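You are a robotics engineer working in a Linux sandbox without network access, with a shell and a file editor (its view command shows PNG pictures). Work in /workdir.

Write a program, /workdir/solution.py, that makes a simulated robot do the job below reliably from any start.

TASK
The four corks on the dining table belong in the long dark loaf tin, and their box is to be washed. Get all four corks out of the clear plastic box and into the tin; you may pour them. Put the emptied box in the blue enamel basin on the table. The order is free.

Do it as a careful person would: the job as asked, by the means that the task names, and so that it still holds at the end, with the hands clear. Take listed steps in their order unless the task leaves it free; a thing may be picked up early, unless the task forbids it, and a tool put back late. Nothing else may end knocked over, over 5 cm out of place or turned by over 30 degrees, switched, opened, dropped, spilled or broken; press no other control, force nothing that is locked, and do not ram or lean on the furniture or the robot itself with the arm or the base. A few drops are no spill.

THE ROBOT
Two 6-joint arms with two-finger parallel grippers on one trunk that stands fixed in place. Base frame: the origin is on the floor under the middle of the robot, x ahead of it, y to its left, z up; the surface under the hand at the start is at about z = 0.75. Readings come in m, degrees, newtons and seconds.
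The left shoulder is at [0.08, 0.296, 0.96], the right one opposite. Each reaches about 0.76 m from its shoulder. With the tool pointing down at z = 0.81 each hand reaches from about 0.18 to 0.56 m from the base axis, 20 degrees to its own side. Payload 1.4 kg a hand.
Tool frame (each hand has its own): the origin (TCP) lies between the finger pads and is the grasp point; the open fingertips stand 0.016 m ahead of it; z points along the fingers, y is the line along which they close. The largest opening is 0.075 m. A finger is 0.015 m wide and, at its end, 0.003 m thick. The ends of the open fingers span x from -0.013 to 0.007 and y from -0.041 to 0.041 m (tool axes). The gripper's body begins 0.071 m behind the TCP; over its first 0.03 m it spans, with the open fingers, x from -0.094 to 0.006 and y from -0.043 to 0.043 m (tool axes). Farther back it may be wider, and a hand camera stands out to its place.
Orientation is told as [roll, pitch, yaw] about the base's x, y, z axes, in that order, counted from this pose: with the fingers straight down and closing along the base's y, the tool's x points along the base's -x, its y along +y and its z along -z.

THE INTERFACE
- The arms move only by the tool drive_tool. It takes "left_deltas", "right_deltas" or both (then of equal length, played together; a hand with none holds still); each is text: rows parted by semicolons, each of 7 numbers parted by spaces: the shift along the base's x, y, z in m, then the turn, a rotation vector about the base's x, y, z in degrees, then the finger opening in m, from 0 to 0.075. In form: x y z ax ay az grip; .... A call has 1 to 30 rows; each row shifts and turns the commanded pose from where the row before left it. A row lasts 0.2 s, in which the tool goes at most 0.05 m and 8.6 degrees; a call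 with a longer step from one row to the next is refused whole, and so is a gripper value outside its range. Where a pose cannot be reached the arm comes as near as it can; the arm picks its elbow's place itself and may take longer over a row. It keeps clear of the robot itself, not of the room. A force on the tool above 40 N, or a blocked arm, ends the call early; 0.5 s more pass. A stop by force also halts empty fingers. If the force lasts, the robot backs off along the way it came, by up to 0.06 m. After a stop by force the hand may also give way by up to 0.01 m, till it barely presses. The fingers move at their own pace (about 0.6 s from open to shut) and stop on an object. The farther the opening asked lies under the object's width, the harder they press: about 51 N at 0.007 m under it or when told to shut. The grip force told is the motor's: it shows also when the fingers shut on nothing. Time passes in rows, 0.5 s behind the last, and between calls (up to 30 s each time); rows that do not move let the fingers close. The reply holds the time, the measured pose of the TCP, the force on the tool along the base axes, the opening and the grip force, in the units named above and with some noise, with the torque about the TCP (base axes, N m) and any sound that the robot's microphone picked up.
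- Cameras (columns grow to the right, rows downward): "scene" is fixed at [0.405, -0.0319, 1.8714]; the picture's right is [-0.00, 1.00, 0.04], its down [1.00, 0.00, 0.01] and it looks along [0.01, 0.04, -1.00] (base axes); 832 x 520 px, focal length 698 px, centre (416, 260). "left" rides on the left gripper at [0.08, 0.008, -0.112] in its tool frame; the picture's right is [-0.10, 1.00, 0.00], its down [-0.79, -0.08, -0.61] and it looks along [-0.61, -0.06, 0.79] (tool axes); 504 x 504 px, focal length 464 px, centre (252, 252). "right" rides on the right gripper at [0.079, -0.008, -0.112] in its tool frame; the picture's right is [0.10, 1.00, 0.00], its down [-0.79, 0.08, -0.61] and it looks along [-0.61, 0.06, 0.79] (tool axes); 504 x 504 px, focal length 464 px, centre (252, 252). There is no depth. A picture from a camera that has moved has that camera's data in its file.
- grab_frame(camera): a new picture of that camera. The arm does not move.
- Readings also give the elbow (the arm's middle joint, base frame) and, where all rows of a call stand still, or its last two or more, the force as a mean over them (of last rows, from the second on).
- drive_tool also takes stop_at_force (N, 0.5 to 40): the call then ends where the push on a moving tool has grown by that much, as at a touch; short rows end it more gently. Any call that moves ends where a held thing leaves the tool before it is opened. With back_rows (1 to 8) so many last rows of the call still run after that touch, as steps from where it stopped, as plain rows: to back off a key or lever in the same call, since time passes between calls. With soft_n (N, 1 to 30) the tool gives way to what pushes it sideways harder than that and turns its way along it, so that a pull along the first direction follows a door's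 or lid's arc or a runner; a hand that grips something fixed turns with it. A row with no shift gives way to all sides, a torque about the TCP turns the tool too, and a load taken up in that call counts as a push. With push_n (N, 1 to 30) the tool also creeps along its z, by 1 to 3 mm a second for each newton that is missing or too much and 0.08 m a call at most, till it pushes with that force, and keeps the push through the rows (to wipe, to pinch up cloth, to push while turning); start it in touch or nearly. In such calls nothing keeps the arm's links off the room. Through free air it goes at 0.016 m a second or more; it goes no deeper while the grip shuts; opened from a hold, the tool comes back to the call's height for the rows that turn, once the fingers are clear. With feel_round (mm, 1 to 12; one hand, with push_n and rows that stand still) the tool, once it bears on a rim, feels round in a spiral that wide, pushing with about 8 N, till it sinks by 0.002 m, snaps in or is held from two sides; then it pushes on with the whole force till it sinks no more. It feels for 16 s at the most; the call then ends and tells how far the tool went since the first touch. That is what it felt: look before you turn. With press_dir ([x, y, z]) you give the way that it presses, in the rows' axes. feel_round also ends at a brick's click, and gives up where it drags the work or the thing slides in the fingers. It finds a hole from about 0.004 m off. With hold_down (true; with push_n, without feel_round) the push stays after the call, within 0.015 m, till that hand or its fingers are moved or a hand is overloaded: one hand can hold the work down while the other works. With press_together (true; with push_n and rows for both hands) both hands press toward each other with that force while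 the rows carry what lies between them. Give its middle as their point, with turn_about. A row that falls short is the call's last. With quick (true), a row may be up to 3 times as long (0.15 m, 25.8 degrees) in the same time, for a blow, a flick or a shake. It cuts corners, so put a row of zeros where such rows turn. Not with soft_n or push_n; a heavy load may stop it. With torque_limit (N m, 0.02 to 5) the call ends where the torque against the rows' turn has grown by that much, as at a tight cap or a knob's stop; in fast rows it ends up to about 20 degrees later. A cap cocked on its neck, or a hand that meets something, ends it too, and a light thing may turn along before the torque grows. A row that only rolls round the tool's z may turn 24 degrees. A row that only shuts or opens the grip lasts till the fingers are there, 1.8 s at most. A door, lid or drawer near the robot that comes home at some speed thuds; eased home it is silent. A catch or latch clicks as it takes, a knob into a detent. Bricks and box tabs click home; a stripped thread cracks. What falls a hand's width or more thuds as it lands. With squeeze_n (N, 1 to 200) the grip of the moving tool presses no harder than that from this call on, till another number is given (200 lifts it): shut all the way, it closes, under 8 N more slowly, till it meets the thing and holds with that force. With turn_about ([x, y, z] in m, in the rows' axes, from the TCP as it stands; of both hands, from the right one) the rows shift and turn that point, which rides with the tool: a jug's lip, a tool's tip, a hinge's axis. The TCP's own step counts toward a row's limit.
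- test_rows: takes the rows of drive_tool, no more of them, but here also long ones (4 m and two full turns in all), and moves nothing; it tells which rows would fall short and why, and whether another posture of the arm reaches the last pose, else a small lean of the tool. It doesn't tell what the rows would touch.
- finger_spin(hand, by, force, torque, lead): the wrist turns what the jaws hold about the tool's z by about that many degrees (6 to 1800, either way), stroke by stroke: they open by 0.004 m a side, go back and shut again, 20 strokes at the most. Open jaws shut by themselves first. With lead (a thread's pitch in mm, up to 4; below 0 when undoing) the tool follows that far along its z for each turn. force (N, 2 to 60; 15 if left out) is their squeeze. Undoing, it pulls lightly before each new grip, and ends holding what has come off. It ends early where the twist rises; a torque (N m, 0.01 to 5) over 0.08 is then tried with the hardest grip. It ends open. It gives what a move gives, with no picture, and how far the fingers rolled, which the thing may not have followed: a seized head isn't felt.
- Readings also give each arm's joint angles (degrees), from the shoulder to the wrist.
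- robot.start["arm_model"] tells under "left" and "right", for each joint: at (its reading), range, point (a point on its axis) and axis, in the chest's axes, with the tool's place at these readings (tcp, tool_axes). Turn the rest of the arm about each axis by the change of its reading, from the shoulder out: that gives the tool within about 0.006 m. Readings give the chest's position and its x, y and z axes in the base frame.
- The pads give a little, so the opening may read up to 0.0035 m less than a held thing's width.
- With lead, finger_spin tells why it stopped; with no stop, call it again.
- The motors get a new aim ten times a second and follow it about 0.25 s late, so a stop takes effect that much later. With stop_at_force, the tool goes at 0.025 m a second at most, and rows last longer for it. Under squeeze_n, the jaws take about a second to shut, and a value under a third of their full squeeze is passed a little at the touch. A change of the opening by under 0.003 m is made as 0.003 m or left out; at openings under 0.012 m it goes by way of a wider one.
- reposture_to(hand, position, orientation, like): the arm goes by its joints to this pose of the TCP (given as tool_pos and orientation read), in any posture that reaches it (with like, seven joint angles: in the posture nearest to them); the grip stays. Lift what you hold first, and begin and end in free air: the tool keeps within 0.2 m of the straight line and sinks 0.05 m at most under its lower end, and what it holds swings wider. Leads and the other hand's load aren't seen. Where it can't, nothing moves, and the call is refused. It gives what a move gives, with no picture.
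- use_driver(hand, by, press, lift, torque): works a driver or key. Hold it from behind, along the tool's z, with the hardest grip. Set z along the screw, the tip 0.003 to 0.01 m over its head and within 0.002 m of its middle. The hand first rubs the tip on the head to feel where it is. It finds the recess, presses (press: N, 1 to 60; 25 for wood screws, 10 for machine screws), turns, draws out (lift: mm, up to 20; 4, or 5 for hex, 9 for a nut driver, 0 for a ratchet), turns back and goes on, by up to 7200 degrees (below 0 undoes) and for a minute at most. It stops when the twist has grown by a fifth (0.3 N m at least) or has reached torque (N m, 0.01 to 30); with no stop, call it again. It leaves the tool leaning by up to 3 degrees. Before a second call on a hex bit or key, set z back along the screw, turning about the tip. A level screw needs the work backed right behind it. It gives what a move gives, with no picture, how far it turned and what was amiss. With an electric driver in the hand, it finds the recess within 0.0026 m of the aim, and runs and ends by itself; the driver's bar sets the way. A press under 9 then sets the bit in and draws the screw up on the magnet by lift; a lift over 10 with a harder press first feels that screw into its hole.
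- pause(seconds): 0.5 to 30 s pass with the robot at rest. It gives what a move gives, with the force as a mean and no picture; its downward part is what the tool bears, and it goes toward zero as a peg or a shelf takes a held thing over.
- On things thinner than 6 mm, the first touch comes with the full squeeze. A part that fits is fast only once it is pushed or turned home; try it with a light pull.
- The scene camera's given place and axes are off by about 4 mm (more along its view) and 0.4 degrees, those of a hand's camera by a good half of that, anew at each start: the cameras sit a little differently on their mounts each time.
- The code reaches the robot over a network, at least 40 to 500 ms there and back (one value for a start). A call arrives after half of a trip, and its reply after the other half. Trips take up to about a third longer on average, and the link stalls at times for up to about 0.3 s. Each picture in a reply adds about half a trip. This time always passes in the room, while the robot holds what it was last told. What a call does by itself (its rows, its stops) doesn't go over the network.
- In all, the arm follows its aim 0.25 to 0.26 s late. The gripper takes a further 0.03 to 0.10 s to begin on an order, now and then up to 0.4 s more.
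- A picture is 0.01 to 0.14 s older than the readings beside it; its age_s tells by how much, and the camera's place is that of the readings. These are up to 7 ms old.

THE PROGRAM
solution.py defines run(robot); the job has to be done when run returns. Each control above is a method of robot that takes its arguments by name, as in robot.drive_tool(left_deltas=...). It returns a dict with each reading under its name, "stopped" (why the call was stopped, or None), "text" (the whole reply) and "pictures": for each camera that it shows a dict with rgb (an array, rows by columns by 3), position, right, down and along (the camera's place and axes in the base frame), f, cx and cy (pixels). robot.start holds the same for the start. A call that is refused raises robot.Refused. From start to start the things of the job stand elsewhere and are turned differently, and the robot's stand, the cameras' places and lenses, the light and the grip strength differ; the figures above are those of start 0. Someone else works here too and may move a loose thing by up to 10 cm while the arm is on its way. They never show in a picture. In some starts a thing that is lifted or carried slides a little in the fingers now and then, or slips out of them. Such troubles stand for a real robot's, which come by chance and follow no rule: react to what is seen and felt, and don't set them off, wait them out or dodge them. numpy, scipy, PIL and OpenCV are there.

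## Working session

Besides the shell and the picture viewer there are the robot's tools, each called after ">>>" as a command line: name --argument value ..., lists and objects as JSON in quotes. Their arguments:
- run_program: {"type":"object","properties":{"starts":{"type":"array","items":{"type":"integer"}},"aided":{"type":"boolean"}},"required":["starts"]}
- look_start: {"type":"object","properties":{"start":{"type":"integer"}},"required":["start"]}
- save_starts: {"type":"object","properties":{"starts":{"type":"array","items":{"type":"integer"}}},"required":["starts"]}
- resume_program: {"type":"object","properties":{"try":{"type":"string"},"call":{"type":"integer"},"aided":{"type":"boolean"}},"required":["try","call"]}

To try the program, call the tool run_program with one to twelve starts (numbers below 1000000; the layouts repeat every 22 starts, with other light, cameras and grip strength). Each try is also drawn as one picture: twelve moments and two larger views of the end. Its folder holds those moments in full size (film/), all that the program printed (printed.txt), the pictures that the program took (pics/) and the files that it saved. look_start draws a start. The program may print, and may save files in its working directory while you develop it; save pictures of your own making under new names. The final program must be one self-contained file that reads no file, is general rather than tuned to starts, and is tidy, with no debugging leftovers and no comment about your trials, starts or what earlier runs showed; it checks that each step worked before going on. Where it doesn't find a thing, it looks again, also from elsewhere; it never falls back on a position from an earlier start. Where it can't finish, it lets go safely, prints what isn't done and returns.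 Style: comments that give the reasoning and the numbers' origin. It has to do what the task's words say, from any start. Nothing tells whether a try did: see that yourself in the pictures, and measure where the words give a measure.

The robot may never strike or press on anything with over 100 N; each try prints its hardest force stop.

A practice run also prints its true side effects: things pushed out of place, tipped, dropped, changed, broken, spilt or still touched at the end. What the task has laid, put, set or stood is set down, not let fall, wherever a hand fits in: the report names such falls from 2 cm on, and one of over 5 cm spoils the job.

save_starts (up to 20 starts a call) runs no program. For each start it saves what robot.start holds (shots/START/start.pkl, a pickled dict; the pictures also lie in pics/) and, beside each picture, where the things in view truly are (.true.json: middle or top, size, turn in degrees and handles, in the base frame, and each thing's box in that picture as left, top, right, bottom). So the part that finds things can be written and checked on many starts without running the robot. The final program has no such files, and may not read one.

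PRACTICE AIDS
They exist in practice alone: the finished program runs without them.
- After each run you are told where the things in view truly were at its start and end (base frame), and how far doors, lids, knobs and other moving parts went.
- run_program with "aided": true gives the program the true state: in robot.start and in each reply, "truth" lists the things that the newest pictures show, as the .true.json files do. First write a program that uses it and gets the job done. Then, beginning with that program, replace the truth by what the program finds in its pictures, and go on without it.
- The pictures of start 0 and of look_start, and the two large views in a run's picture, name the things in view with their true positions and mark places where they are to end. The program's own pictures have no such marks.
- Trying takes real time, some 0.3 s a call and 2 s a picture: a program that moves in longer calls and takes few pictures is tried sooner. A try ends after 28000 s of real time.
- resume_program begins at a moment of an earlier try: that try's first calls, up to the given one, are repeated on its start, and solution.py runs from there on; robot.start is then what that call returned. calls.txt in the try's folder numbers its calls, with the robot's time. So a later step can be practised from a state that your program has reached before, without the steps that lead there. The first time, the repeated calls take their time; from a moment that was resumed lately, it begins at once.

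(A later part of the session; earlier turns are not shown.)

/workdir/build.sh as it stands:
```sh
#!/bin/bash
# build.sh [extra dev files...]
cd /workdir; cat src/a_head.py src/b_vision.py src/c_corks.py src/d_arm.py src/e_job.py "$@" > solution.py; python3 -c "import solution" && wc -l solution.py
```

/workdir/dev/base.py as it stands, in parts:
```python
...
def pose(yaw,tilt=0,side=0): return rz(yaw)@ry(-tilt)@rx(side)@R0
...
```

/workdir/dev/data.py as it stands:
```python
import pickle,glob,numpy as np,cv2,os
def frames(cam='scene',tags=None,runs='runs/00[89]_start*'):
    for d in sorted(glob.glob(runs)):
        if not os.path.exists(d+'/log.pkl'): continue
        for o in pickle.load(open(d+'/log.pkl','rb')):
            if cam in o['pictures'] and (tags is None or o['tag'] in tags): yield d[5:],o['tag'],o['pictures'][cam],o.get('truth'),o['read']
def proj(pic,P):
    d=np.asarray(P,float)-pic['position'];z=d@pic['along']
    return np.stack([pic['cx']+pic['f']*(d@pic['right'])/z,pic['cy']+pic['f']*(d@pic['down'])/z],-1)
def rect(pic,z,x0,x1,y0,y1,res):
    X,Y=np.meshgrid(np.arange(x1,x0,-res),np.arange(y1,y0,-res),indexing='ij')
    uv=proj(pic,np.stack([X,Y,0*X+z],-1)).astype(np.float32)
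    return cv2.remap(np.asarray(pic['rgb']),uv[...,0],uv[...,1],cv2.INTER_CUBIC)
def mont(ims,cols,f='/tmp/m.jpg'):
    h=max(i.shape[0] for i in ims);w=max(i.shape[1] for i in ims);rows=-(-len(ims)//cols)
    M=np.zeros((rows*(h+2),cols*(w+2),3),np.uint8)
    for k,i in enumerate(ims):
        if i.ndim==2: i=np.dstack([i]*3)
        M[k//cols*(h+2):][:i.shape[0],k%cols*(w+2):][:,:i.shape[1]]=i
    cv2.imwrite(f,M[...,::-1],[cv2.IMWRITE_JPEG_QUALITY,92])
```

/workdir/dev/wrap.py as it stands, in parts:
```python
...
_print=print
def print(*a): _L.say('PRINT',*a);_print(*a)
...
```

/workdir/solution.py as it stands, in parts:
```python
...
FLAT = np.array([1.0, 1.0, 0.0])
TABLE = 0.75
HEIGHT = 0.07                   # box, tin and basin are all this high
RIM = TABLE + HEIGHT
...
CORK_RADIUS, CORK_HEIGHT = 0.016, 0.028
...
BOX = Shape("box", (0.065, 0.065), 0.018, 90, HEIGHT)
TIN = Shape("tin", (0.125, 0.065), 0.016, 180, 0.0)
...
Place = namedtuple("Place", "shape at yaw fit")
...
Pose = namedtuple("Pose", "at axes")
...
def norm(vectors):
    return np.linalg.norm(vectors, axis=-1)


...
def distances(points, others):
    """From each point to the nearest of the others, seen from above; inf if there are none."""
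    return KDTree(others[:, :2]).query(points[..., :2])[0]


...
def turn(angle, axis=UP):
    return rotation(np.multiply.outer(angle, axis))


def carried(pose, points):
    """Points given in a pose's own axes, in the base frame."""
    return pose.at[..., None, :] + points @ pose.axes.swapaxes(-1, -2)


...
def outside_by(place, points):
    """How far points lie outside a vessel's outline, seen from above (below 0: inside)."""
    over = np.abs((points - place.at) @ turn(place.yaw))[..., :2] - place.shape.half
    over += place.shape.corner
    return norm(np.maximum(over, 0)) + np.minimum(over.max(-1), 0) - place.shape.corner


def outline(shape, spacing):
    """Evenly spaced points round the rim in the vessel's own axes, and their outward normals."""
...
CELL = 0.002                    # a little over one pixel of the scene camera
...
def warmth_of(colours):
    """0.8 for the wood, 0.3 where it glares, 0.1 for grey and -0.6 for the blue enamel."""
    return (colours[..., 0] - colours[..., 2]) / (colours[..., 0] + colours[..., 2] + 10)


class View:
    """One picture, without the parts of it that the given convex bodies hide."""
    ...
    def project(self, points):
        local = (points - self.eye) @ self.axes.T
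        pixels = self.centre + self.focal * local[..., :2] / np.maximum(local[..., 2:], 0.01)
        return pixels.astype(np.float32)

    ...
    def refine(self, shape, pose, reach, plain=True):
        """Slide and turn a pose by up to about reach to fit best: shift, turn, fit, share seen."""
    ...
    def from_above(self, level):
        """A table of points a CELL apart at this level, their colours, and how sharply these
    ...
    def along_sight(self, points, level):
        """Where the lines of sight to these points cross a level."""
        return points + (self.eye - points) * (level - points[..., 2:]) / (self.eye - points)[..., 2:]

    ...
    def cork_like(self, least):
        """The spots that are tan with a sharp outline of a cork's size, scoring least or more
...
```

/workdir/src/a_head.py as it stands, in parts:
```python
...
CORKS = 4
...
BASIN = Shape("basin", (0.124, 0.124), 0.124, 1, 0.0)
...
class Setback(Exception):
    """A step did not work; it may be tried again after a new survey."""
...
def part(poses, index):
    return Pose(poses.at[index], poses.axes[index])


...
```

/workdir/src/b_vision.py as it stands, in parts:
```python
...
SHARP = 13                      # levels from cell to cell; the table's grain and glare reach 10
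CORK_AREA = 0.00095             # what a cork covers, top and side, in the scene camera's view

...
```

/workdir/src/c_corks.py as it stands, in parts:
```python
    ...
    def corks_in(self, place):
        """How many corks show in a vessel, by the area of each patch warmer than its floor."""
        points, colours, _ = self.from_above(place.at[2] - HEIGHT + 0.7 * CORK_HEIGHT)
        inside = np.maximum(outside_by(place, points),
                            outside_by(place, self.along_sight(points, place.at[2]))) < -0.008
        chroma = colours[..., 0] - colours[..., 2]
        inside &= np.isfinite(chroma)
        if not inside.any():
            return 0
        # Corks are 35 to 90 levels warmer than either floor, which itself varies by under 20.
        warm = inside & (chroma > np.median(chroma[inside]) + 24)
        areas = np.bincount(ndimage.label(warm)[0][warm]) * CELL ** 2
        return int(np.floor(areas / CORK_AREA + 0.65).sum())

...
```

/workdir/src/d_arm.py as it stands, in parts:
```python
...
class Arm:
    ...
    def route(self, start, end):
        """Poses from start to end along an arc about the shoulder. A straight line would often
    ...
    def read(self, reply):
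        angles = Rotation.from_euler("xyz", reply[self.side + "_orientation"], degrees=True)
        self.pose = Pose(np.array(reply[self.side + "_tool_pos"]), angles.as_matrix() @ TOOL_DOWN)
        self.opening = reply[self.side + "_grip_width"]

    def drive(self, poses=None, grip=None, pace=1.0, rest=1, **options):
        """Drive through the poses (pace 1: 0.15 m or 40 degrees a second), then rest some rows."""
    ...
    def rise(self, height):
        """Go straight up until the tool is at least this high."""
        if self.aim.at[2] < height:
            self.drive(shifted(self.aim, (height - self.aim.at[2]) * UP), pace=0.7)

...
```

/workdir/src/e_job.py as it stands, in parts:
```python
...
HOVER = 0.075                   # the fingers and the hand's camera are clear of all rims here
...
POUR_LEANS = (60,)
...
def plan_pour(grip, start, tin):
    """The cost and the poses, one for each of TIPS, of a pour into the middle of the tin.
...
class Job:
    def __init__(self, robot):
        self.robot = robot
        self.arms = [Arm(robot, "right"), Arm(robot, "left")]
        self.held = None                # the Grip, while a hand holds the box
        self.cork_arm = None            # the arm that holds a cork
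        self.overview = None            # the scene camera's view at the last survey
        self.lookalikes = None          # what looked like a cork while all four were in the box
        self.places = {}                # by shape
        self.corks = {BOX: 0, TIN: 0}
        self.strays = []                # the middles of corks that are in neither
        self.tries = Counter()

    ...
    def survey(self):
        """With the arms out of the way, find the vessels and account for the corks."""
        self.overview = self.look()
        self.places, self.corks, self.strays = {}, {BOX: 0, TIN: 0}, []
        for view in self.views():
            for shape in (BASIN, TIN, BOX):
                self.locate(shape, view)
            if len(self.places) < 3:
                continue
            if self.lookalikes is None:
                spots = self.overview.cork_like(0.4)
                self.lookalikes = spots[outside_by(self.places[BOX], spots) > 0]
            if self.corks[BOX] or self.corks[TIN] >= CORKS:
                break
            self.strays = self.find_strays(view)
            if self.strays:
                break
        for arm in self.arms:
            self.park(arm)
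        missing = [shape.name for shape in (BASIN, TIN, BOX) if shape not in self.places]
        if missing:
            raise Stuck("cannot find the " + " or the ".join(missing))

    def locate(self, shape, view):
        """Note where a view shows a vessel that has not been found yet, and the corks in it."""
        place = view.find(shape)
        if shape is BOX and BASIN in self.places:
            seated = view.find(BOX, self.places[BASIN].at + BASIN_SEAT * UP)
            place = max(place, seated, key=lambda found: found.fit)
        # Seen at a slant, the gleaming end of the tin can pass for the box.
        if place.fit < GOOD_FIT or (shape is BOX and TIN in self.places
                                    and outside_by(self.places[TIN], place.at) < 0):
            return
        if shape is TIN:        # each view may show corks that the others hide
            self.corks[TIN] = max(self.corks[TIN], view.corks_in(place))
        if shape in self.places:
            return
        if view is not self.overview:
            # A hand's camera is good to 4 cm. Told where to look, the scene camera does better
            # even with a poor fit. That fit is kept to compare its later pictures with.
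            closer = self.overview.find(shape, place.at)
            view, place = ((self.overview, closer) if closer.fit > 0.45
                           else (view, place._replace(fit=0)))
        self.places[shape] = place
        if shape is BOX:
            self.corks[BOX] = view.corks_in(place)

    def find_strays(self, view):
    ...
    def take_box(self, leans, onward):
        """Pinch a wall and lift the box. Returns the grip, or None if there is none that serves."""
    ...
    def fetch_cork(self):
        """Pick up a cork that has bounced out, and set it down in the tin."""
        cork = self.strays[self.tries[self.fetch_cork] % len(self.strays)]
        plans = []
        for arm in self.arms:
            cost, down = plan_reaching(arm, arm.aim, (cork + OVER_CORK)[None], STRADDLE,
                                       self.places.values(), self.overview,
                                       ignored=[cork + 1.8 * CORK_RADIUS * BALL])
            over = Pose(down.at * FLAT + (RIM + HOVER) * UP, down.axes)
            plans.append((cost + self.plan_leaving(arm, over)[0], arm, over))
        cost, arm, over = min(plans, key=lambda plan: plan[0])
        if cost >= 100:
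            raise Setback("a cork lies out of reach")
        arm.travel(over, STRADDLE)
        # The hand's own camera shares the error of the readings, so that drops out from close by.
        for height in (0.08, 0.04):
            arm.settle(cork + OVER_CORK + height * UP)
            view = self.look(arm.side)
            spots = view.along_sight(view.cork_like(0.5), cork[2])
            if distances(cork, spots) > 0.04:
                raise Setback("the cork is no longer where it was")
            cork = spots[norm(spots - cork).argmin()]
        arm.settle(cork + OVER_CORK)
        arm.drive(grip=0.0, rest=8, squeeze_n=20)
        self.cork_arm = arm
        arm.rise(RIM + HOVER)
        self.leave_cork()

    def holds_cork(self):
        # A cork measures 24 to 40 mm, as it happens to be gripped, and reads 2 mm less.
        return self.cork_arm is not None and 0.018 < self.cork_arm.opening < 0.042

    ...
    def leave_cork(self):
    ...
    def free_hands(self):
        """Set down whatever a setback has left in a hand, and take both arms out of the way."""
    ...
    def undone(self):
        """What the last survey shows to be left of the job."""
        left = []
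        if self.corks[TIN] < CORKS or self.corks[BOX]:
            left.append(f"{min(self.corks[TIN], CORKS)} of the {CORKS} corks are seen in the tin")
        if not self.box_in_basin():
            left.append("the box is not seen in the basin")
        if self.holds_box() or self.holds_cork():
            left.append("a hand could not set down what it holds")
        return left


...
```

View /tmp/m.jpg

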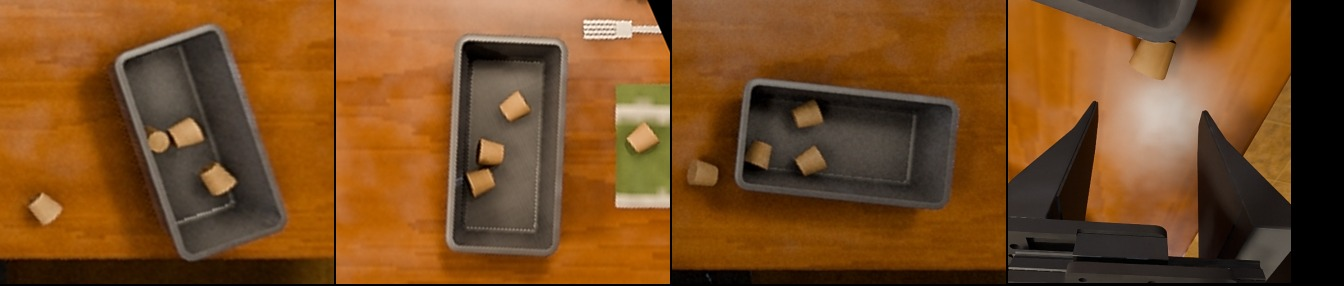

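```bash
cd /workdir && cat > dev/c9.py <<'E'
import sys;sys.path.insert(0,'dev');sys.path.insert(0,'.')
from data import *
from solution import *
import collections
R=collections.defaultdict(list);FP=[];seen=set()
for n,tag,pic,tr,rd in frames('scene',('survey','end'),'runs/0[01]?_start*'):
    v=View(pic,[]);T={t['name']:t for t in tr}
    if 'loaf tin' not in T or 'food box' not in T: continue
    C=np.array([t['centre'] for t in tr if t['name']=='cork']);key=(n,C.round(2).tobytes(),tuple(np.round(T['food box']['centre'],2)))
    if key in seen: continue
    seen.add(key)
    c=np.array(T['loaf tin']['centre'])+[0,0,.035];y=T['loaf tin']['yaw'];s,tw,fit,_=v.refine(TIN,Pose(c,turn(y)),0.024,plain=False);place=Place(TIN,c+s,y+tw,fit)
    C=C+s;bx=np.array(T['food box']['centre'])
    sp=v.cork_like(0.3)
    for th in(0.3,0.4,0.5,0.6,0.7):
        sp=v.cork_like(th);sp=sp[(distances(sp,v.along_sight(C,0.764))>0.03)&(sp[:,0]>c[0]-0.05)&(sp[:,1]<0.45)&(sp[:,0]>0.3)]
        if not len(sp): break
        best=(th,n,sp[0].round(2).tolist())
    if th>0.3: FP.append(best)
    C=C[outside_by(place,C)<-0.01]
    if not len(C) or (n,C.round(2).tobytes()) in seen: continue
    seen.add((n,C.round(2).tobytes()))
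    points,colours,_=v.from_above(RIM-HEIGHT+0.7*CORK_HEIGHT)
    inside=np.maximum(outside_by(place,points),outside_by(place,v.along_sight(points,RIM)))<-0.008
    ch=colours[...,0]-colours[...,2];warm=inside&(ch>np.median(ch[inside])+24);lab,k=ndimage.label(warm)
    own=collections.Counter(lab[warm][KDTree(points[warm][:,:2]).query(C[:,:2])[1]])
    for i in range(1,k+1): R[own.get(i,0)].append(int((lab==i).sum()*4))
for k in sorted(R): print(k,len(R[k]),np.percentile(R[k],[0,5,25,50,75,95,100]).astype(int))
FP.sort(reverse=True);print(len(FP),FP[:8])
E
python3 dev/c9.py
```

```text
0 1 [20 20 20 20 20 20 20]
1 105 [ 564  736  848  960 1024 1113 1288]
2 26 [1128 1400 1640 1810 1991 2206 2408]
3 10 [2336 2393 2509 2630 3066 3176 3196]
4 6 [3216 3316 3642 3734 3883 3958 3968]
123 [(0.7, '014_start210', [0.76, -0.44, 0.76]), (0.7, '014_start210', [0.76, -0.44, 0.76]), (0.7, '014_start210', [0.76, -0.44, 0.76]), (0.7, '014_start201', [0.55, -0.48, 0.76]), (0.7, '014_start201', [0.55, -0.48, 0.76]), (0.7, '014_start201', [0.55, -0.48, 0.76]), (0.7, '010_start11', [0.5, -0.48, 0.76]), (0.7, '010_start11', [0.5, -0.48, 0.76])]
```

```bash
cd /workdir && cat > dev/c10.py <<'E'
import sys;sys.path.insert(0,'dev');sys.path.insert(0,'.')
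from data import *
from solution import *
def score(v):
    points,colours,sharp=v.from_above(TABLE+CORK_HEIGHT/2);red,green,blue=colours.transpose(2,0,1)
    tan=((np.abs(warmth_of(colours)-0.39)<0.22)&(red>90)&(green-blue>0.45*(red-blue))&(green<0.87*red))
    radii=CELL*np.hypot(*np.mgrid[-12:13,-12:13]);ring,disc=np.abs(radii-CORK_RADIUS)<0.0015,radii<0.75*CORK_RADIUS
    o=ndimage.maximum_filter(np.tanh(sharp**2),3)
    return points,cv2.filter2D(o,-1,ring/ring.sum())*cv2.filter2D(tan.astype(np.float32),-1,disc/disc.sum())
N=[];seen=set()
for n,tag,pic,tr,rd in frames('scene',('survey',),'runs/01[046]_start*'):
    T={t['name']:t for t in tr}
    if 'loaf tin' not in T or 'food box' not in T: continue
    C=np.array([t['centre'] for t in tr if t['name']=='cork']);key=(n,C.round(2).tobytes())
    if key in seen: continue
    seen.add(key);v=View(pic,[]);pts,s=score(v);c=T['loaf tin']['centre'];pl=Place(TIN,np.array(c),T['loaf tin']['yaw'],1);pb=Place(BOX,np.array(T['food box']['centre']),T['food box']['yaw'],1)
    for k in C[(outside_by(pl,C)>0)&(outside_by(pb,C)>0)]: print(n,k,s[norm((pts-k)*FLAT)<0.025].max().round(2))
    m=(distances(pts,v.along_sight(C,0.764))>0.04)&(pts[...,0]>max(0.3,c[0]-0.05))&(pts[...,1]<0.45);i=np.unravel_index((s*m).argmax(),s.shape)
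    N.append((s[i],rect(pic,0.764,pts[i][0]-.04,pts[i][0]+.04,pts[i][1]-.04,pts[i][1]+.04,0.001)))
N.sort(key=lambda x:-x[0]);print([round(float(x[0]),2) for x in N[:28:2]]);mont([x[1] for x in N[:28:2]],14)
E
python3 dev/c10.py
```

```text
010_start106 [ 0.439 -0.351  0.764] 0.94
010_start106 [ 0.615 -0.221  0.764] 0.97
016_start200 [ 0.298 -0.034  0.764] 1.0
016_start205 [ 0.467 -0.453  0.766] 1.0
016_start211 [0.351 0.016 0.764] 0.97
[0.8, 0.76, 0.72, 0.64, 0.55, 0.5, 0.47, 0.46, 0.45, 0.45, 0.44, 0.44, 0.43, 0.43]
```

View /tmp/m.jpg

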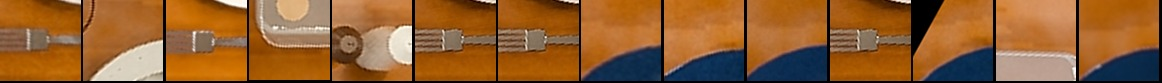

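```bash
cd /workdir && python3 - <<'E'
def sub(f,a,b):
    s=open(f).read();assert s.count(a)==1,(f,a,s.count(a));open(f,'w').write(s.replace(a,b))
j='src/e_job.py'
sub('src/b_vision.py','CORK_AREA = 0.00095 ','CORK_AREA = 0.00093 ')
sub('src/c_corks.py','''        areas = np.bincount(ndimage.label(warm)[0][warm]) * CELL ** 2
        return int(np.floor(areas / CORK_AREA + 0.65).sum())''','''        counts = np.bincount(ndimage.label(warm)[0][warm]) * CELL ** 2 / CORK_AREA
        # A wall may hide up to two thirds of a cork.
        return int(np.maximum(np.rint(counts[counts > 0.3]), 1).sum())''')
sub(j,'''            place = max(place, seated, key=lambda found: found.fit)
''','''            if seated.fit > place.fit or outside_by(self.places[BASIN], place.at) < 0:
                place = seated
''')
sub(j,'''            if self.corks[BOX] or self.corks[TIN] >= CORKS:
                break
            self.strays = self.find_strays(view)
            if self.strays:
                break
''','''            if not self.corks[BOX]:
                self.strays = self.find_strays(view)
            if self.corks[BOX] or self.strays or self.corks[TIN] >= CORKS:
                break
''')
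sub(j,'''        strays = []
        for spot in view.cork_like(0.7):''','''        """Corks outside the vessels. A cork in the open scores over 0.9 and cutlery up to 0.8, so
        a clear one is believed even if a heap in the tin has been counted as all four."""
        strays = []
        for spot in view.cork_like(0.7 if self.corks[TIN] < CORKS else 0.85):''')
sub(j,'''        self.cork_arm = arm
        arm.rise(RIM + HOVER)
        self.leave_cork()
''','''        self.cork_arm = arm
        if not self.holds_cork():
            raise Setback("the fingers have missed the cork")
        arm.rise(RIM + HOVER)
        self.leave_cork()
''')
sub(j,'''        if self.corks[TIN] < CORKS or self.corks[BOX]:
            left.append(f"{min(self.corks[TIN], CORKS)} of the {CORKS} corks are seen in the tin")''','''        in_tin = min(self.corks[TIN], CORKS - self.corks[BOX] - len(self.strays))
        if in_tin < CORKS:
            left.append(f"only {max(in_tin, 0)} of the {CORKS} corks are seen in the tin")''')
E
./build.sh dev/wrap.py
```

```text
1030 solution.py
```

>>> run_program --starts '[3571,48213,90017,123457,250003,314159,402871,555559,618034,707107,866025,999331]' --aided true

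```text
start 3571: the program ran to its end; ended at 340 s after 154 calls; force stops 0; side effects: none; picture: runs/017_start3571/film.png
truly, at the start (base frame, m): cork middle [0.55, 0.06, 0.768], turned 90.0 degrees; loaf tin middle [0.46, -0.287, 0.785], turned 177.0 degrees; cork middle [0.55, 0.12, 0.768], turned 90.0 degrees; cork middle [0.49, 0.06, 0.768], turned 90.0 degrees; cork middle [0.49, 0.12, 0.768], turned 90.0 degrees; food box middle [0.52, 0.09, 0.785], turned 90.0 degrees; enamel basin middle [0.54, 0.35, 0.786], turned 90.0 degrees
truly, at the end (base frame, m): cork middle [0.481, 0.038, 0.768], turned 72.0 degrees; loaf tin middle [0.46, -0.287, 0.785], turned 177.0 degrees; cork middle [0.485, 0.069, 0.768], turned 72.0 degrees; cork middle [0.45, 0.045, 0.768], turned 36.0 degrees; cork middle [0.453, 0.076, 0.768], turned -145.0 degrees; food box middle [0.433, 0.033, 0.785], turned 78.0 degrees; enamel basin middle [0.54, 0.35, 0.786], turned 90.0 degrees; napkin middle [0.46, -0.5, 0.752], its own corners [[0.536, -0.577, 0.751], [0.537, -0.57, 0.752], [0.531, -0.572, 0.753], [0.53, -0.573, 0.754]], 26% lying open
Setback: the tin is out of reach with this grip.
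Setback: the tin is out of reach with this grip.
Setback: the tin is out of reach with this grip.
Setback: the tin is out of reach with this grip.
Setback: the tin is out of reach with this grip.
Setback: the tin is out of reach with this grip.
Not done: only 0 of the 4 corks are seen in the tin; the box is not seen in the basin.

start 48213: the program ran to its end; ended at 123 s after 57 calls; force stops 0; side effects: none; picture: runs/017_start48213/film.png
truly, at the start (base frame, m): cork middle [0.45, 0.01, 0.768], turned 90.0 degrees; loaf tin middle [0.442, -0.18, 0.785], turned 100.0 degrees; cork middle [0.45, 0.07, 0.768], turned 90.0 degrees; cork middle [0.39, 0.01, 0.768], turned 90.0 degrees; cork middle [0.39, 0.07, 0.768], turned 90.0 degrees; food box middle [0.42, 0.04, 0.785], turned 90.0 degrees; enamel basin middle [0.44, 0.3, 0.786], turned 90.0 degrees; pepper shaker middle [0.6, -0.21, 0.792], turned 90.0 degrees
truly, at the end (base frame, m): cork middle [0.421, -0.231, 0.768], turned -11.0 degrees; loaf tin middle [0.442, -0.18, 0.785], turned 100.0 degrees; cork middle [0.453, -0.195, 0.768], turned -108.0 degrees; cork middle [0.443, -0.27, 0.768], turned -8.0 degrees; cork middle [0.449, -0.238, 0.768], turned 22.0 degrees; food box middle [0.448, 0.295, 0.809], turned 111.0 degrees; enamel basin middle [0.443, 0.297, 0.786], turned 92.0 degrees; napkin middle [0.36, -0.55, 0.752], its own corners [[0.436, -0.627, 0.751], [0.437, -0.62, 0.752], [0.431, -0.622, 0.753], [0.43, -0.623, 0.754]], 26% lying open; fork middle [0.5, -0.53, 0.752], turned 90.0 degrees
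Done: the corks are in the tin and the box is in the basin.

start 90017: the program ran to its end; ended at 112 s after 48 calls; force stops 0; side effects: none; picture: runs/017_start90017/film.png
truly, at the start (base frame, m): cork middle [0.45, 0.06, 0.768], turned 90.0 degrees; loaf tin middle [0.382, -0.221, 0.785], turned 62.0 degrees; cork middle [0.45, 0.12, 0.768], turned 90.0 degrees; cork middle [0.39, 0.06, 0.768], turned 90.0 degrees; cork middle [0.39, 0.12, 0.768], turned 90.0 degrees; food box middle [0.42, 0.09, 0.785], turned 90.0 degrees; enamel basin middle [0.44, 0.35, 0.786], turned 90.0 degrees; pepper shaker middle [0.6, -0.16, 0.792], turned 90.0 degrees; salt shaker middle [0.6, -0.22, 0.792], turned 90.0 degrees
truly, at the end (base frame, m): cork middle [0.362, -0.197, 0.768], turned -44.0 degrees; loaf tin middle [0.382, -0.221, 0.785], turned 62.0 degrees; cork middle [0.451, -0.161, 0.768], turned 122.0 degrees; cork middle [0.4, -0.127, 0.768], turned 74.0 degrees; cork middle [0.416, -0.193, 0.768], turned -90.0 degrees; food box middle [0.437, 0.349, 0.809], turned 89.0 degrees; enamel basin middle [0.44, 0.35, 0.786], turned 90.0 degrees; napkin middle [0.36, -0.5, 0.752], its own corners [[0.436, -0.577, 0.751], [0.437, -0.57, 0.752], [0.432, -0.572, 0.753], [0.43, -0.573, 0.754]], 26% lying open; fork middle [0.5, -0.48, 0.752], turned 90.0 degrees
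Done: the corks are in the tin and the box is in the basin.

start 123457: the program ran to its end; ended at 106 s after 46 calls; force stops 0; side effects: none; picture: runs/017_start123457/film.png
truly, at the start (base frame, m): cork middle [0.45, 0.06, 0.768], turned 90.0 degrees; loaf tin middle [0.382, -0.221, 0.785], turned 62.0 degrees; cork middle [0.45, 0.12, 0.768], turned 90.0 degrees; cork middle [0.39, 0.06, 0.768], turned 90.0 degrees; cork middle [0.39, 0.12, 0.768], turned 90.0 degrees; food box middle [0.42, 0.09, 0.785], turned 90.0 degrees; enamel basin middle [0.44, 0.35, 0.786], turned 90.0 degrees; pepper shaker middle [0.6, -0.16, 0.792], turned 90.0 degrees; salt shaker middle [0.6, -0.22, 0.792], turned 90.0 degrees
truly, at the end (base frame, m): cork middle [0.404, -0.156, 0.768], turned -59.0 degrees; loaf tin middle [0.382, -0.221, 0.785], turned 62.0 degrees; cork middle [0.394, -0.204, 0.768], turned -114.0 degrees; cork middle [0.402, -0.128, 0.768], turned 75.0 degrees; cork middle [0.377, -0.172, 0.768], turned 174.0 degrees; food box middle [0.442, 0.352, 0.809], turned 68.0 degrees; enamel basin middle [0.44, 0.35, 0.786], turned 90.0 degrees; napkin middle [0.36, -0.5, 0.752], its own corners [[0.436, -0.577, 0.751], [0.437, -0.57, 0.752], [0.432, -0.572, 0.753], [0.43, -0.573, 0.754]], 26% lying open; fork middle [0.5, -0.48, 0.752], turned 90.0 degrees
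Done: the corks are in the tin and the box is in the basin.

start 250003: the program ran to its end; ended at 108 s after 48 calls; force stops 0; side effects: none; picture: runs/017_start250003/film.png
truly, at the start (base frame, m): cork middle [0.45, 0.01, 0.768], turned 90.0 degrees; loaf tin middle [0.399, -0.194, 0.785], turned -133.0 degrees; cork middle [0.45, 0.07, 0.768], turned 90.0 degrees; cork middle [0.39, 0.01, 0.768], turned 90.0 degrees; cork middle [0.39, 0.07, 0.768], turned 90.0 degrees; food box middle [0.42, 0.04, 0.785], turned 90.0 degrees; enamel basin middle [0.44, 0.3, 0.786], turned 90.0 degrees; napkin middle [0.36, -0.55, 0.752], its own corners [[0.436, -0.627, 0.751], [0.437, -0.62, 0.752], [0.431, -0.622, 0.753], [0.43, -0.623, 0.754]], 26% lying open; fork middle [0.5, -0.53, 0.752], turned 90.0 degrees; salt shaker middle [0.6, -0.27, 0.792], turned 90.0 degrees
truly, at the end (base frame, m): cork middle [0.377, -0.211, 0.768], turned 47.0 degrees; loaf tin middle [0.399, -0.194, 0.785], turned -133.0 degrees; cork middle [0.403, -0.146, 0.768], turned -31.0 degrees; cork middle [0.381, -0.255, 0.768], turned 33.0 degrees; cork middle [0.421, -0.212, 0.768], turned 0.0 degrees; food box middle [0.438, 0.298, 0.809], turned 112.0 degrees; enamel basin middle [0.44, 0.3, 0.786], turned 90.0 degrees; napkin middle [0.36, -0.55, 0.752], its own corners [[0.436, -0.627, 0.751], [0.437, -0.62, 0.752], [0.431, -0.622, 0.753], [0.43, -0.623, 0.754]], 26% lying open; fork middle [0.5, -0.53, 0.752], turned 90.0 degrees
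Done: the corks are in the tin and the box is in the basin.

start 314159: the program ran to its end; ended at 107 s after 46 calls; force stops 0; side effects: none; picture: runs/017_start314159/film.png
truly, at the start (base frame, m): cork middle [0.55, 0.01, 0.768], turned 90.0 degrees; loaf tin middle [0.452, -0.246, 0.785], turned 156.0 degrees; cork middle [0.55, 0.07, 0.768], turned 90.0 degrees; cork middle [0.49, 0.01, 0.768], turned 90.0 degrees; cork middle [0.49, 0.07, 0.768], turned 90.0 degrees; food box middle [0.52, 0.04, 0.785], turned 90.0 degrees; enamel basin middle [0.54, 0.3, 0.786], turned 90.0 degrees
truly, at the end (base frame, m): cork middle [0.434, -0.258, 0.768], turned 146.0 degrees; loaf tin middle [0.452, -0.246, 0.785], turned 156.0 degrees; cork middle [0.406, -0.237, 0.768], turned -1.0 degrees; cork middle [0.466, -0.262, 0.768], turned -158.0 degrees; cork middle [0.498, -0.277, 0.768], turned 42.0 degrees; food box middle [0.541, 0.301, 0.809], turned 80.0 degrees; enamel basin middle [0.54, 0.3, 0.786], turned 90.0 degrees; napkin middle [0.46, -0.55, 0.752], its own corners [[0.536, -0.627, 0.751], [0.537, -0.62, 0.752], [0.532, -0.622, 0.753], [0.53, -0.623, 0.754]], 26% lying open
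Done: the corks are in the tin and the box is in the basin.

start 402871: the program ran to its end; ended at 109 s after 47 calls; force stops 0; side effects: none; picture: runs/017_start402871/film.png
truly, at the start (base frame, m): cork middle [0.55, 0.06, 0.768], turned 90.0 degrees; loaf tin middle [0.46, -0.287, 0.785], turned 177.0 degrees; cork middle [0.55, 0.12, 0.768], turned 90.0 degrees; cork middle [0.49, 0.06, 0.768], turned 90.0 degrees; cork middle [0.49, 0.12, 0.768], turned 90.0 degrees; food box middle [0.52, 0.09, 0.785], turned 90.0 degrees; enamel basin middle [0.54, 0.35, 0.786], turned 90.0 degrees
truly, at the end (base frame, m): cork middle [0.42, -0.313, 0.768], turned 28.0 degrees; loaf tin middle [0.46, -0.287, 0.785], turned 177.0 degrees; cork middle [0.49, -0.305, 0.768], turned -170.0 degrees; cork middle [0.375, -0.273, 0.768], turned -144.0 degrees; cork middle [0.451, -0.258, 0.768], turned 38.0 degrees; food box middle [0.536, 0.354, 0.809], turned 86.0 degrees; enamel basin middle [0.54, 0.35, 0.786], turned 90.0 degrees; napkin middle [0.46, -0.5, 0.752], its own corners [[0.536, -0.577, 0.751], [0.537, -0.57, 0.752], [0.531, -0.572, 0.753], [0.53, -0.573, 0.754]], 26% lying open
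Done: the corks are in the tin and the box is in the basin.

start 555559: the program ran to its end; ended at 100 s after 48 calls; force stops 0; side effects: none; picture: runs/017_start555559/film.png
truly, at the start (base frame, m): cork middle [0.45, 0.06, 0.768], turned 90.0 degrees; loaf tin middle [0.382, -0.221, 0.785], turned 62.0 degrees; cork middle [0.45, 0.12, 0.768], turned 90.0 degrees; cork middle [0.39, 0.06, 0.768], turned 90.0 degrees; cork middle [0.39, 0.12, 0.768], turned 90.0 degrees; food box middle [0.42, 0.09, 0.785], turned 90.0 degrees; enamel basin middle [0.44, 0.35, 0.786], turned 90.0 degrees; pepper shaker middle [0.6, -0.16, 0.792], turned 90.0 degrees; salt shaker middle [0.6, -0.22, 0.792], turned 90.0 degrees
truly, at the end (base frame, m): cork middle [0.313, -0.289, 0.768], turned -29.0 degrees; loaf tin middle [0.382, -0.221, 0.785], turned 62.0 degrees; cork middle [0.382, -0.188, 0.768], turned -112.0 degrees; cork middle [0.361, -0.308, 0.774], turned 30.0 degrees; cork middle [0.373, -0.272, 0.768], turned -131.0 degrees; food box middle [0.437, 0.342, 0.809], turned 90.0 degrees; enamel basin middle [0.44, 0.35, 0.786], turned 90.0 degrees; napkin middle [0.36, -0.5, 0.752], its own corners [[0.436, -0.577, 0.751], [0.437, -0.57, 0.752], [0.432, -0.572, 0.753], [0.43, -0.573, 0.754]], 26% lying open; fork middle [0.5, -0.48, 0.752], turned 90.0 degrees
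Done: the corks are in the tin and the box is in the basin.

start 618034: the program ran to its end; ended at 100 s after 48 calls; force stops 0; side effects: none; picture: runs/017_start618034/film.png
truly, at the start (base frame, m): cork middle [0.5, 0.06, 0.768], turned 90.0 degrees; loaf tin middle [0.363, -0.153, 0.785], turned -122.0 degrees; cork middle [0.5, 0.12, 0.768], turned 90.0 degrees; cork middle [0.44, 0.06, 0.768], turned 90.0 degrees; cork middle [0.44, 0.12, 0.768], turned 90.0 degrees; food box middle [0.47, 0.09, 0.785], turned 90.0 degrees; enamel basin middle [0.49, 0.35, 0.786], turned 90.0 degrees
truly, at the end (base frame, m): cork middle [0.357, -0.204, 0.768], turned -51.0 degrees; loaf tin middle [0.363, -0.153, 0.785], turned -122.0 degrees; cork middle [0.346, -0.126, 0.768], turned 72.0 degrees; cork middle [0.309, -0.219, 0.768], turned 60.0 degrees; cork middle [0.386, -0.17, 0.768], turned 68.0 degrees; food box middle [0.492, 0.342, 0.809], turned 103.0 degrees; enamel basin middle [0.49, 0.35, 0.786], turned 90.0 degrees; napkin middle [0.41, -0.5, 0.752], its own corners [[0.486, -0.577, 0.751], [0.487, -0.57, 0.752], [0.482, -0.572, 0.753], [0.48, -0.573, 0.754]], 26% lying open; fork middle [0.55, -0.48, 0.752], turned 90.0 degrees
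Done: the corks are in the tin and the box is in the basin.

start 707107: the program ran to its end; ended at 103 s after 47 calls; force stops 0; side effects: none; picture: runs/017_start707107/film.png
truly, at the start (base frame, m): cork middle [0.5, 0.01, 0.768], turned 90.0 degrees; loaf tin middle [0.362, -0.2, 0.785], turned 38.0 degrees; cork middle [0.5, 0.07, 0.768], turned 90.0 degrees; cork middle [0.44, 0.01, 0.768], turned 90.0 degrees; cork middle [0.44, 0.07, 0.768], turned 90.0 degrees; food box middle [0.47, 0.04, 0.785], turned 90.0 degrees; enamel basin middle [0.49, 0.3, 0.786], turned 90.0 degrees
truly, at the end (base frame, m): cork middle [0.376, -0.151, 0.768], turned -20.0 degrees; loaf tin middle [0.362, -0.2, 0.785], turned 38.0 degrees; cork middle [0.425, -0.137, 0.768], turned -47.0 degrees; cork middle [0.352, -0.165, 0.768], turned -57.0 degrees; cork middle [0.319, -0.2, 0.768], turned 30.0 degrees; food box middle [0.485, 0.303, 0.809], turned 98.0 degrees; enamel basin middle [0.49, 0.3, 0.786], turned 90.0 degrees; napkin middle [0.41, -0.55, 0.752], its own corners [[0.486, -0.627, 0.751], [0.487, -0.62, 0.752], [0.481, -0.622, 0.753], [0.48, -0.623, 0.754]], 26% lying open; fork middle [0.55, -0.53, 0.752], turned 90.0 degrees
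Done: the corks are in the tin and the box is in the basin.

start 866025: the program ran to its end; ended at 107 s after 48 calls; force stops 0; side effects: none; picture: runs/017_start866025/film.png
truly, at the start (base frame, m): cork middle [0.45, 0.01, 0.768], turned 90.0 degrees; loaf tin middle [0.399, -0.194, 0.785], turned -133.0 degrees; cork middle [0.45, 0.07, 0.768], turned 90.0 degrees; cork middle [0.39, 0.01, 0.768], turned 90.0 degrees; cork middle [0.39, 0.07, 0.768], turned 90.0 degrees; food box middle [0.42, 0.04, 0.785], turned 90.0 degrees; enamel basin middle [0.44, 0.3, 0.786], turned 90.0 degrees; pepper shaker middle [0.6, -0.21, 0.792], turned 90.0 degrees; salt shaker middle [0.6, -0.27, 0.792], turned 90.0 degrees
truly, at the end (base frame, m): cork middle [0.386, -0.239, 0.768], turned -1.0 degrees; loaf tin middle [0.399, -0.194, 0.785], turned -133.0 degrees; cork middle [0.455, -0.129, 0.768], turned -86.0 degrees; cork middle [0.34, -0.227, 0.768], turned -61.0 degrees; cork middle [0.413, -0.221, 0.768], turned 8.0 degrees; food box middle [0.44, 0.296, 0.809], turned 103.0 degrees; enamel basin middle [0.44, 0.3, 0.786], turned 90.0 degrees; napkin middle [0.36, -0.55, 0.752], its own corners [[0.436, -0.627, 0.751], [0.437, -0.62, 0.752], [0.431, -0.622, 0.753], [0.43, -0.623, 0.754]], 26% lying open; fork middle [0.5, -0.53, 0.752], turned 90.0 degrees
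Done: the corks are in the tin and the box is in the basin.

start 999331: the program ran to its end; ended at 146 s after 64 calls; force stops 0; side effects: none; picture: runs/017_start999331/film.png
truly, at the start (base frame, m): cork middle [0.5, 0.01, 0.768], turned 90.0 degrees; loaf tin middle [0.432, -0.296, 0.785], turned 91.0 degrees; cork middle [0.5, 0.07, 0.768], turned 90.0 degrees; cork middle [0.44, 0.01, 0.768], turned 90.0 degrees; cork middle [0.44, 0.07, 0.768], turned 90.0 degrees; food box middle [0.47, 0.04, 0.785], turned 90.0 degrees; enamel basin middle [0.49, 0.3, 0.786], turned 90.0 degrees
truly, at the end (base frame, m): cork middle [0.459, -0.237, 0.768], turned -92.0 degrees; loaf tin middle [0.432, -0.296, 0.785], turned 91.0 degrees; cork middle [0.433, -0.263, 0.768], turned -140.0 degrees; cork middle [0.427, -0.203, 0.768], turned 42.0 degrees; cork middle [0.403, -0.267, 0.768], turned -140.0 degrees; food box middle [0.498, 0.306, 0.809], turned 85.0 degrees; enamel basin middle [0.49, 0.3, 0.786], turned 90.0 degrees; napkin middle [0.41, -0.55, 0.752], its own corners [[0.486, -0.627, 0.751], [0.487, -0.62, 0.752], [0.482, -0.622, 0.753], [0.48, -0.623, 0.754]], 26% lying open; fork middle [0.55, -0.53, 0.752], turned 90.0 degrees
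Setback: the box is not in the fingers.
Done: the corks are in the tin and the box is in the basin.
```

```bash
cd /workdir && ./build.sh >/dev/null; python3 dev/ev.py 'runs/017_start*' | grep -v 3571; grep -E 'choose_grip|take_box \[|PRINT' runs/017_start3571/log.txt | grep -E 'choose|PRINT|9[0-9][0-9]\]' | head -7 | cut -c1-120; echo; grep -B14 -A6 'PRINT Setb' runs/017_start999331/log.txt | sed -E 's/co\([^)]*\) //g; s/(ti|ba)\([^)]*\) ?//g' | cut -c1-200; grep -n -c . runs/017_start48213/log.txt; grep -E 'choose_grip|MOVED' runs/017_start48213/log.txt
```

```text
017_start48213 MOVED food box 92.4 box_to_basin/take_box [ 66. -21.   0.]
017_start48213 MOVED food box 94.1 box_to_basin/take_box/rise [12. -4.  0.]
pour n 11 mean [-2.5 -1.2 -8.5] rms [ 8.1  5.9 10.9] tilt 117.0 125.0
 gain 0.5 [8.1 5.9] [19.6 10.6]
 gain 1 [8.1 5.9] [19.6 10.6]
basin [5.9 5.2] corr [5.9 5.2]
      = choose_grip grip(right yaw 90 side -1 lean 60)
 28.7 r pour/take_box [458  96 901] F [-0.2, -0.1, -2.4] w 0.0022   
PRINT Setback: the tin is out of reach with this grip.
      = choose_grip grip(right yaw 88 side -1 lean 60)
 82.9 r pour/take_box [385  46 905] F [0.5, -0.3, -3.4] w 0.0022   
PRINT Setback: the tin is out of reach with this grip.
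      = choose_grip grip(right yaw 86 side -1 lean 60)

      = find box(472,43,820|-2 fit 0.91)
 22.8 r pour/take_box/settle [537  52 807] F [0.8, -0.5, 0.9] w 0.06   
        T bo(470,40,785|90,0) 
      = settle [-1 -1  0]
      pic 2 scene pour/take_box/has_moved
      = find box(472,44,820|0 fit 0.91)
 24.7 r pour/take_box [536  52 805] F [-3.5, -2.5, 1.9] w 0.03   
        T bo(470,40,785|90,0) 
 25.9 r pour/take_box [536  52 805] F [-2.8, -2.5, 1.2] w 0.012   
        T bo(470,40,785|90,0) 
 27.4 r pour/take_box [535  53 807] F [-1.0, -1.2, 2.3] w 0.0023   
        T bo(471,43,786|88,1) 
 29.5 r pour/take_box [533  50 901] F [0.4, 0.7, -2.2] w 0.0069   
        T bo(473,40,868|89,10) 
PRINT Setback: the box is not in the fingers.
 31.2 r free_hands [534  50 903] F [1.9, 1.0, -1.8] w 0.0302   
        T bo(470,41,785|88,0) 
 32.3 r free_hands/park/rise [535  50 917] F [-0.4, -0.3, -2.0] w 0.0302   
        T bo(470,41,785|88,0) 
 39.0 r free_hands/park/travel [ 223 -491 1019] F [1.8, -0.7, 0.3] w 0.0302   
        T bo(470,41,785|88,0) 
148
      = choose_grip grip(right yaw -0 side -1 lean 60)
      = choose_grip grip(left yaw -71 side 1 lean 30)
      = choose_grip grip(left yaw 20 side -1 lean 50)
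```

```bash
cd /workdir && grep -v '^        T' runs/017_start3571/log.txt | sed -n 22,34p | cut -c1-120; python3 - <<'E'
import pickle,glob
TR=pickle.load(open('runs/017_start999331/tr.pkl','rb'))
for tag,side,_,_,o in TR:
    if o[side+'_grip_width']<0.01: print(o['time'],tag[-22:],o[side+'_grip_width'],o[side+'_grasp_force'],o['stopped'],[(t['centre'],t['tilt']) for t in o['truth'] if t['name']=='food box'])
    if o['time']>62: break
import numpy as np
for d in sorted(glob.glob('runs/01[47]_start*')):
    TR=pickle.load(open(d+'/tr.pkl','rb'));a=np.array([(o[s+'_grip_width']*1000,o[s+'_grasp_force']) for t,s,_,_,o in TR if o[s+'_grip_width']<0.01]);print(d[14:],a.min(0),a.max(0),end=' | ')
E
```

```text
 26.7 r pour/take_box [464 102 809] F [1.1, 0.8, 1.4] w 0.0022   
 28.7 r pour/take_box [458  96 901] F [-0.2, -0.1, -2.4] w 0.0022   
 33.5 r pour/travel [ 486 -137  912] F [-3.6, -4.8, -0.9] w 0.0022   
      pic 3 scene pour/has_moved
      = find tin(469,-291,820|-1 fit 0.82)
 37.8 r pour/_tiplog/tip [ 517 -206  958] F [-1.3, -0.1, 1.0] w 0.0022   
      pic 5 scene pour/_tiplog/tip/has_moved
      = find tin(242,145,820|90 fit 0.69)
 42.1 r pour/_tiplog/tip [ 487 -136  915] F [-0.2, -0.2, 1.0] w 0.0022   
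PRINT Setback: the tin is out of reach with this grip.
      pic 6 scene free_hands/stand_box
 47.2 r free_hands/stand_box/travel [381  47 906] F [-3.9, -2.7, -2.1] w 0.0022   
      pic 7 scene free_hands/stand_box
27.4 pour/take_box 0.0023 49.6 None [([0.471, 0.043, 0.786], 1)]
29.5 pour/take_box 0.0069 1.2 None [([0.473, 0.04, 0.868], 10)]
55.6 pour/take_box 0.0023 50.2 None [([0.472, 0.043, 0.786], 1)]
57.7 pour/take_box 0.0022 49.8 None [([0.47, 0.04, 0.879], 2)]
62.8 pour/travel 0.0022 50.1 None [([0.398, -0.418, 0.882], 3)]
200 [ 2.2 54.8] [ 2.2 55.5] | 201 [ 2.2 49.8] [ 2.2 50.4] | 202 [ 2.2 54.6] [ 2.2 55.6] | 203 [ 2.2 49.6] [ 2.2 50.6] | 204 [ 2.2 52.6] [ 2.4 54.1] | 205 [ 2.  52.4] [ 2.2 53.8] | 206 [ 2.  59.3] [ 2.1 60.5] | 207 [ 2.2 49.5] [ 2.2 50.4] | 208 [ 2.1 50.6] [ 2.1 51.4] | 209 [ 2.2 57.4] [ 2.2 58.9] | 210 [ 1.9 49.4] [ 2.2 50.4] | 211 [ 2.2 54. ] [ 2.2 55.9] | 123457 [ 2.2 56.6] [ 2.2 57.6] | 250003 [ 2.1 58.6] [ 2.1 59.5] | 314159 [ 2.  58.4] [ 2.4 59.5] | 3571 [ 2.2 51.9] [ 2.2 53.7] | 402871 [ 2.2 52.8] [ 2.2 53.8] | 48213 [ 2.  57.6] [ 2.2 58.5] | 555559 [ 2.  56.5] [ 2.  57.8] | 618034 [ 2.3 50.5] [ 2.3 51.4] | 707107 [ 2.2 49.3] [ 2.4 50.2] | 866025 [ 1.9 58.2] [ 2.3 59.3] | 90017 [ 2.  56.7] [ 2.  57.7] | 999331 [2.1 1.2] [ 6.9 50.2] | 
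```

```bash
cd /workdir && cat > dev/t18.py <<'E'
import pickle,sys,glob
sys.path[:0]=['dev','.']
from solution import *
from data import *
o=pickle.load(open('runs/017_start3571/log.pkl','rb'))[5];p=dict(o['pictures']['scene']);im=np.array(p['rgb']);v=View(p,[])
for u in v.project(carried(Pose(np.array([.242,.145,RIM]),turn(90)),outline(TIN,0.006)[0])): cv2.circle(im,tuple(int(x) for x in u),1,(0,255,0))
mont([im],1)
E
python3 dev/t18.py; grep -n ' 29.5 s' runs/017_start999331/calls.txt; cat > dev/x2.py <<'E'
def run(robot):
    for k in range(6):
        o=robot.drive_tool(right_deltas='0 0 0 0 0 0 0')
        print(o['time'],o['right_grip_width'],o['right_grasp_force'],o['stopped'],[(t['centre'],t['tilt']) for t in o['truth'] if t['name']=='food box'],[l for l in o['text'].split('\n') if 'heard' in l])
E
./build.sh dev/x2.py
```

```text
13:13 29.5 s drive_tool
986 solution.py
```

View /tmp/m.jpg

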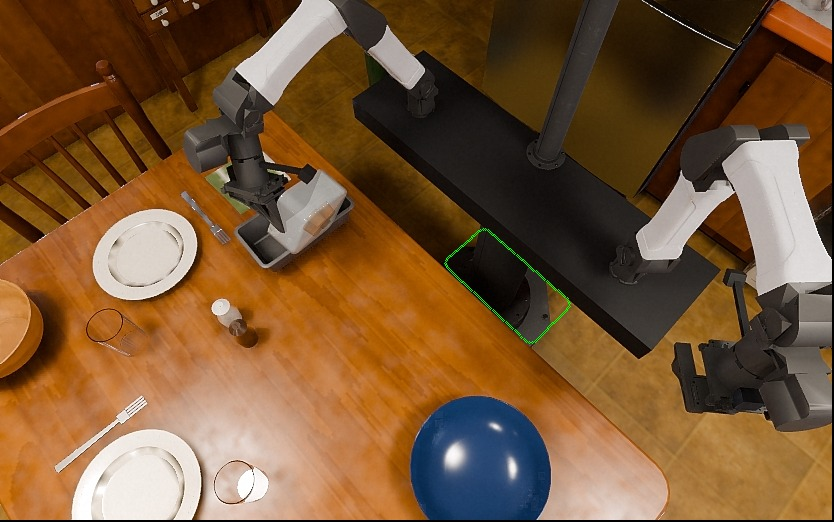

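>>> resume_program --try "017_start999331" --call 13 --aided true

```text
start 999331: the program ran to its end; ended at 35 s after 6 calls; force stops 0; side effects: food box is still touched; picture: runs/018_start999331/film.png
truly, at the start (base frame, m): cork middle [0.5, 0.01, 0.768], turned 90.0 degrees; loaf tin middle [0.432, -0.296, 0.785], turned 91.0 degrees; cork middle [0.5, 0.07, 0.768], turned 90.0 degrees; cork middle [0.44, 0.01, 0.768], turned 90.0 degrees; cork middle [0.44, 0.07, 0.768], turned 90.0 degrees; food box middle [0.47, 0.04, 0.785], turned 90.0 degrees; enamel basin middle [0.49, 0.3, 0.786], turned 90.0 degrees
truly, at the end (base frame, m): cork middle [0.486, 0.006, 0.86], turned 96.0 degrees; loaf tin middle [0.432, -0.296, 0.785], turned 91.0 degrees; cork middle [0.493, 0.069, 0.861], turned 86.0 degrees; cork middle [0.445, 0.012, 0.859], turned 87.0 degrees; cork middle [0.432, 0.042, 0.859], turned -60.0 degrees; food box middle [0.469, 0.041, 0.877], turned 88.0 degrees; enamel basin middle [0.49, 0.3, 0.786], turned 90.0 degrees; tumbler middle [0.81, 0.03, 0.808], turned 90.0 degrees; pepper shaker middle [0.65, -0.21, 0.792], turned 90.0 degrees; salt shaker middle [0.65, -0.27, 0.792], turned 90.0 degrees
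30.4 0.0021 50.4 None [([0.469, 0.041, 0.876], 2)] []
31.3 0.0021 50.3 None [([0.469, 0.041, 0.876], 2)] []
32.2 0.0021 49.9 None [([0.469, 0.041, 0.876], 2)] []
33.1 0.0021 50.1 None [([0.469, 0.041, 0.877], 2)] []
34.0 0.0021 50.0 None [([0.469, 0.041, 0.877], 2)] []
34.9 0.0021 50.1 None [([0.469, 0.041, 0.877], 2)] []
```

```bash
cd /workdir && cat > dev/x2.py <<'E'
def devrun(r):
    j=Job(r);j.free_hands();j.survey();Job.check_hold=lambda s:None
    for rep in range(3):
        g=j.take_box(POUR_LEANS,lambda *s: plan_pour(*s,j.places[TIN])[0]);a=g.arm;up=a.aim;_,path=plan_pour(g,up,j.places[TIN]);ref={};out=[]
        rt=a.route(up,part(path,0));W=[part(rt,i) for i in range(1,10,2)]+[part(path,i) for i in range(1,11)];idx=list(range(len(W)))
        for k in (idx+idx[::-1][1:-1])*2+[0]:
            a.drive(W[k],rest=0);o=_L.last;t=[t for t in o['truth'] if t['name']=='food box']
            if not t: continue
            e=(np.array(t[0]['centre'])-a.pose.at)*1000;ref.setdefault(k,e)
            if o[a.side+'_grasp_force']<40 or norm(e-ref[k])>5 or a.opening<0.001: out.append('%d:k%d F%.0f w%.1f d%.0f'%(o['time'],k,o[a.side+'_grasp_force'],a.opening*1000,norm(e-ref[k])))
            if a.opening<0.001: break
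        _print(rep,len(out),*out[:10],sep=' | ')
        j.free_hands();j.survey()
E
./build.sh dev/wrap.py dev/x2.py
```

```text
1043 solution.py
```

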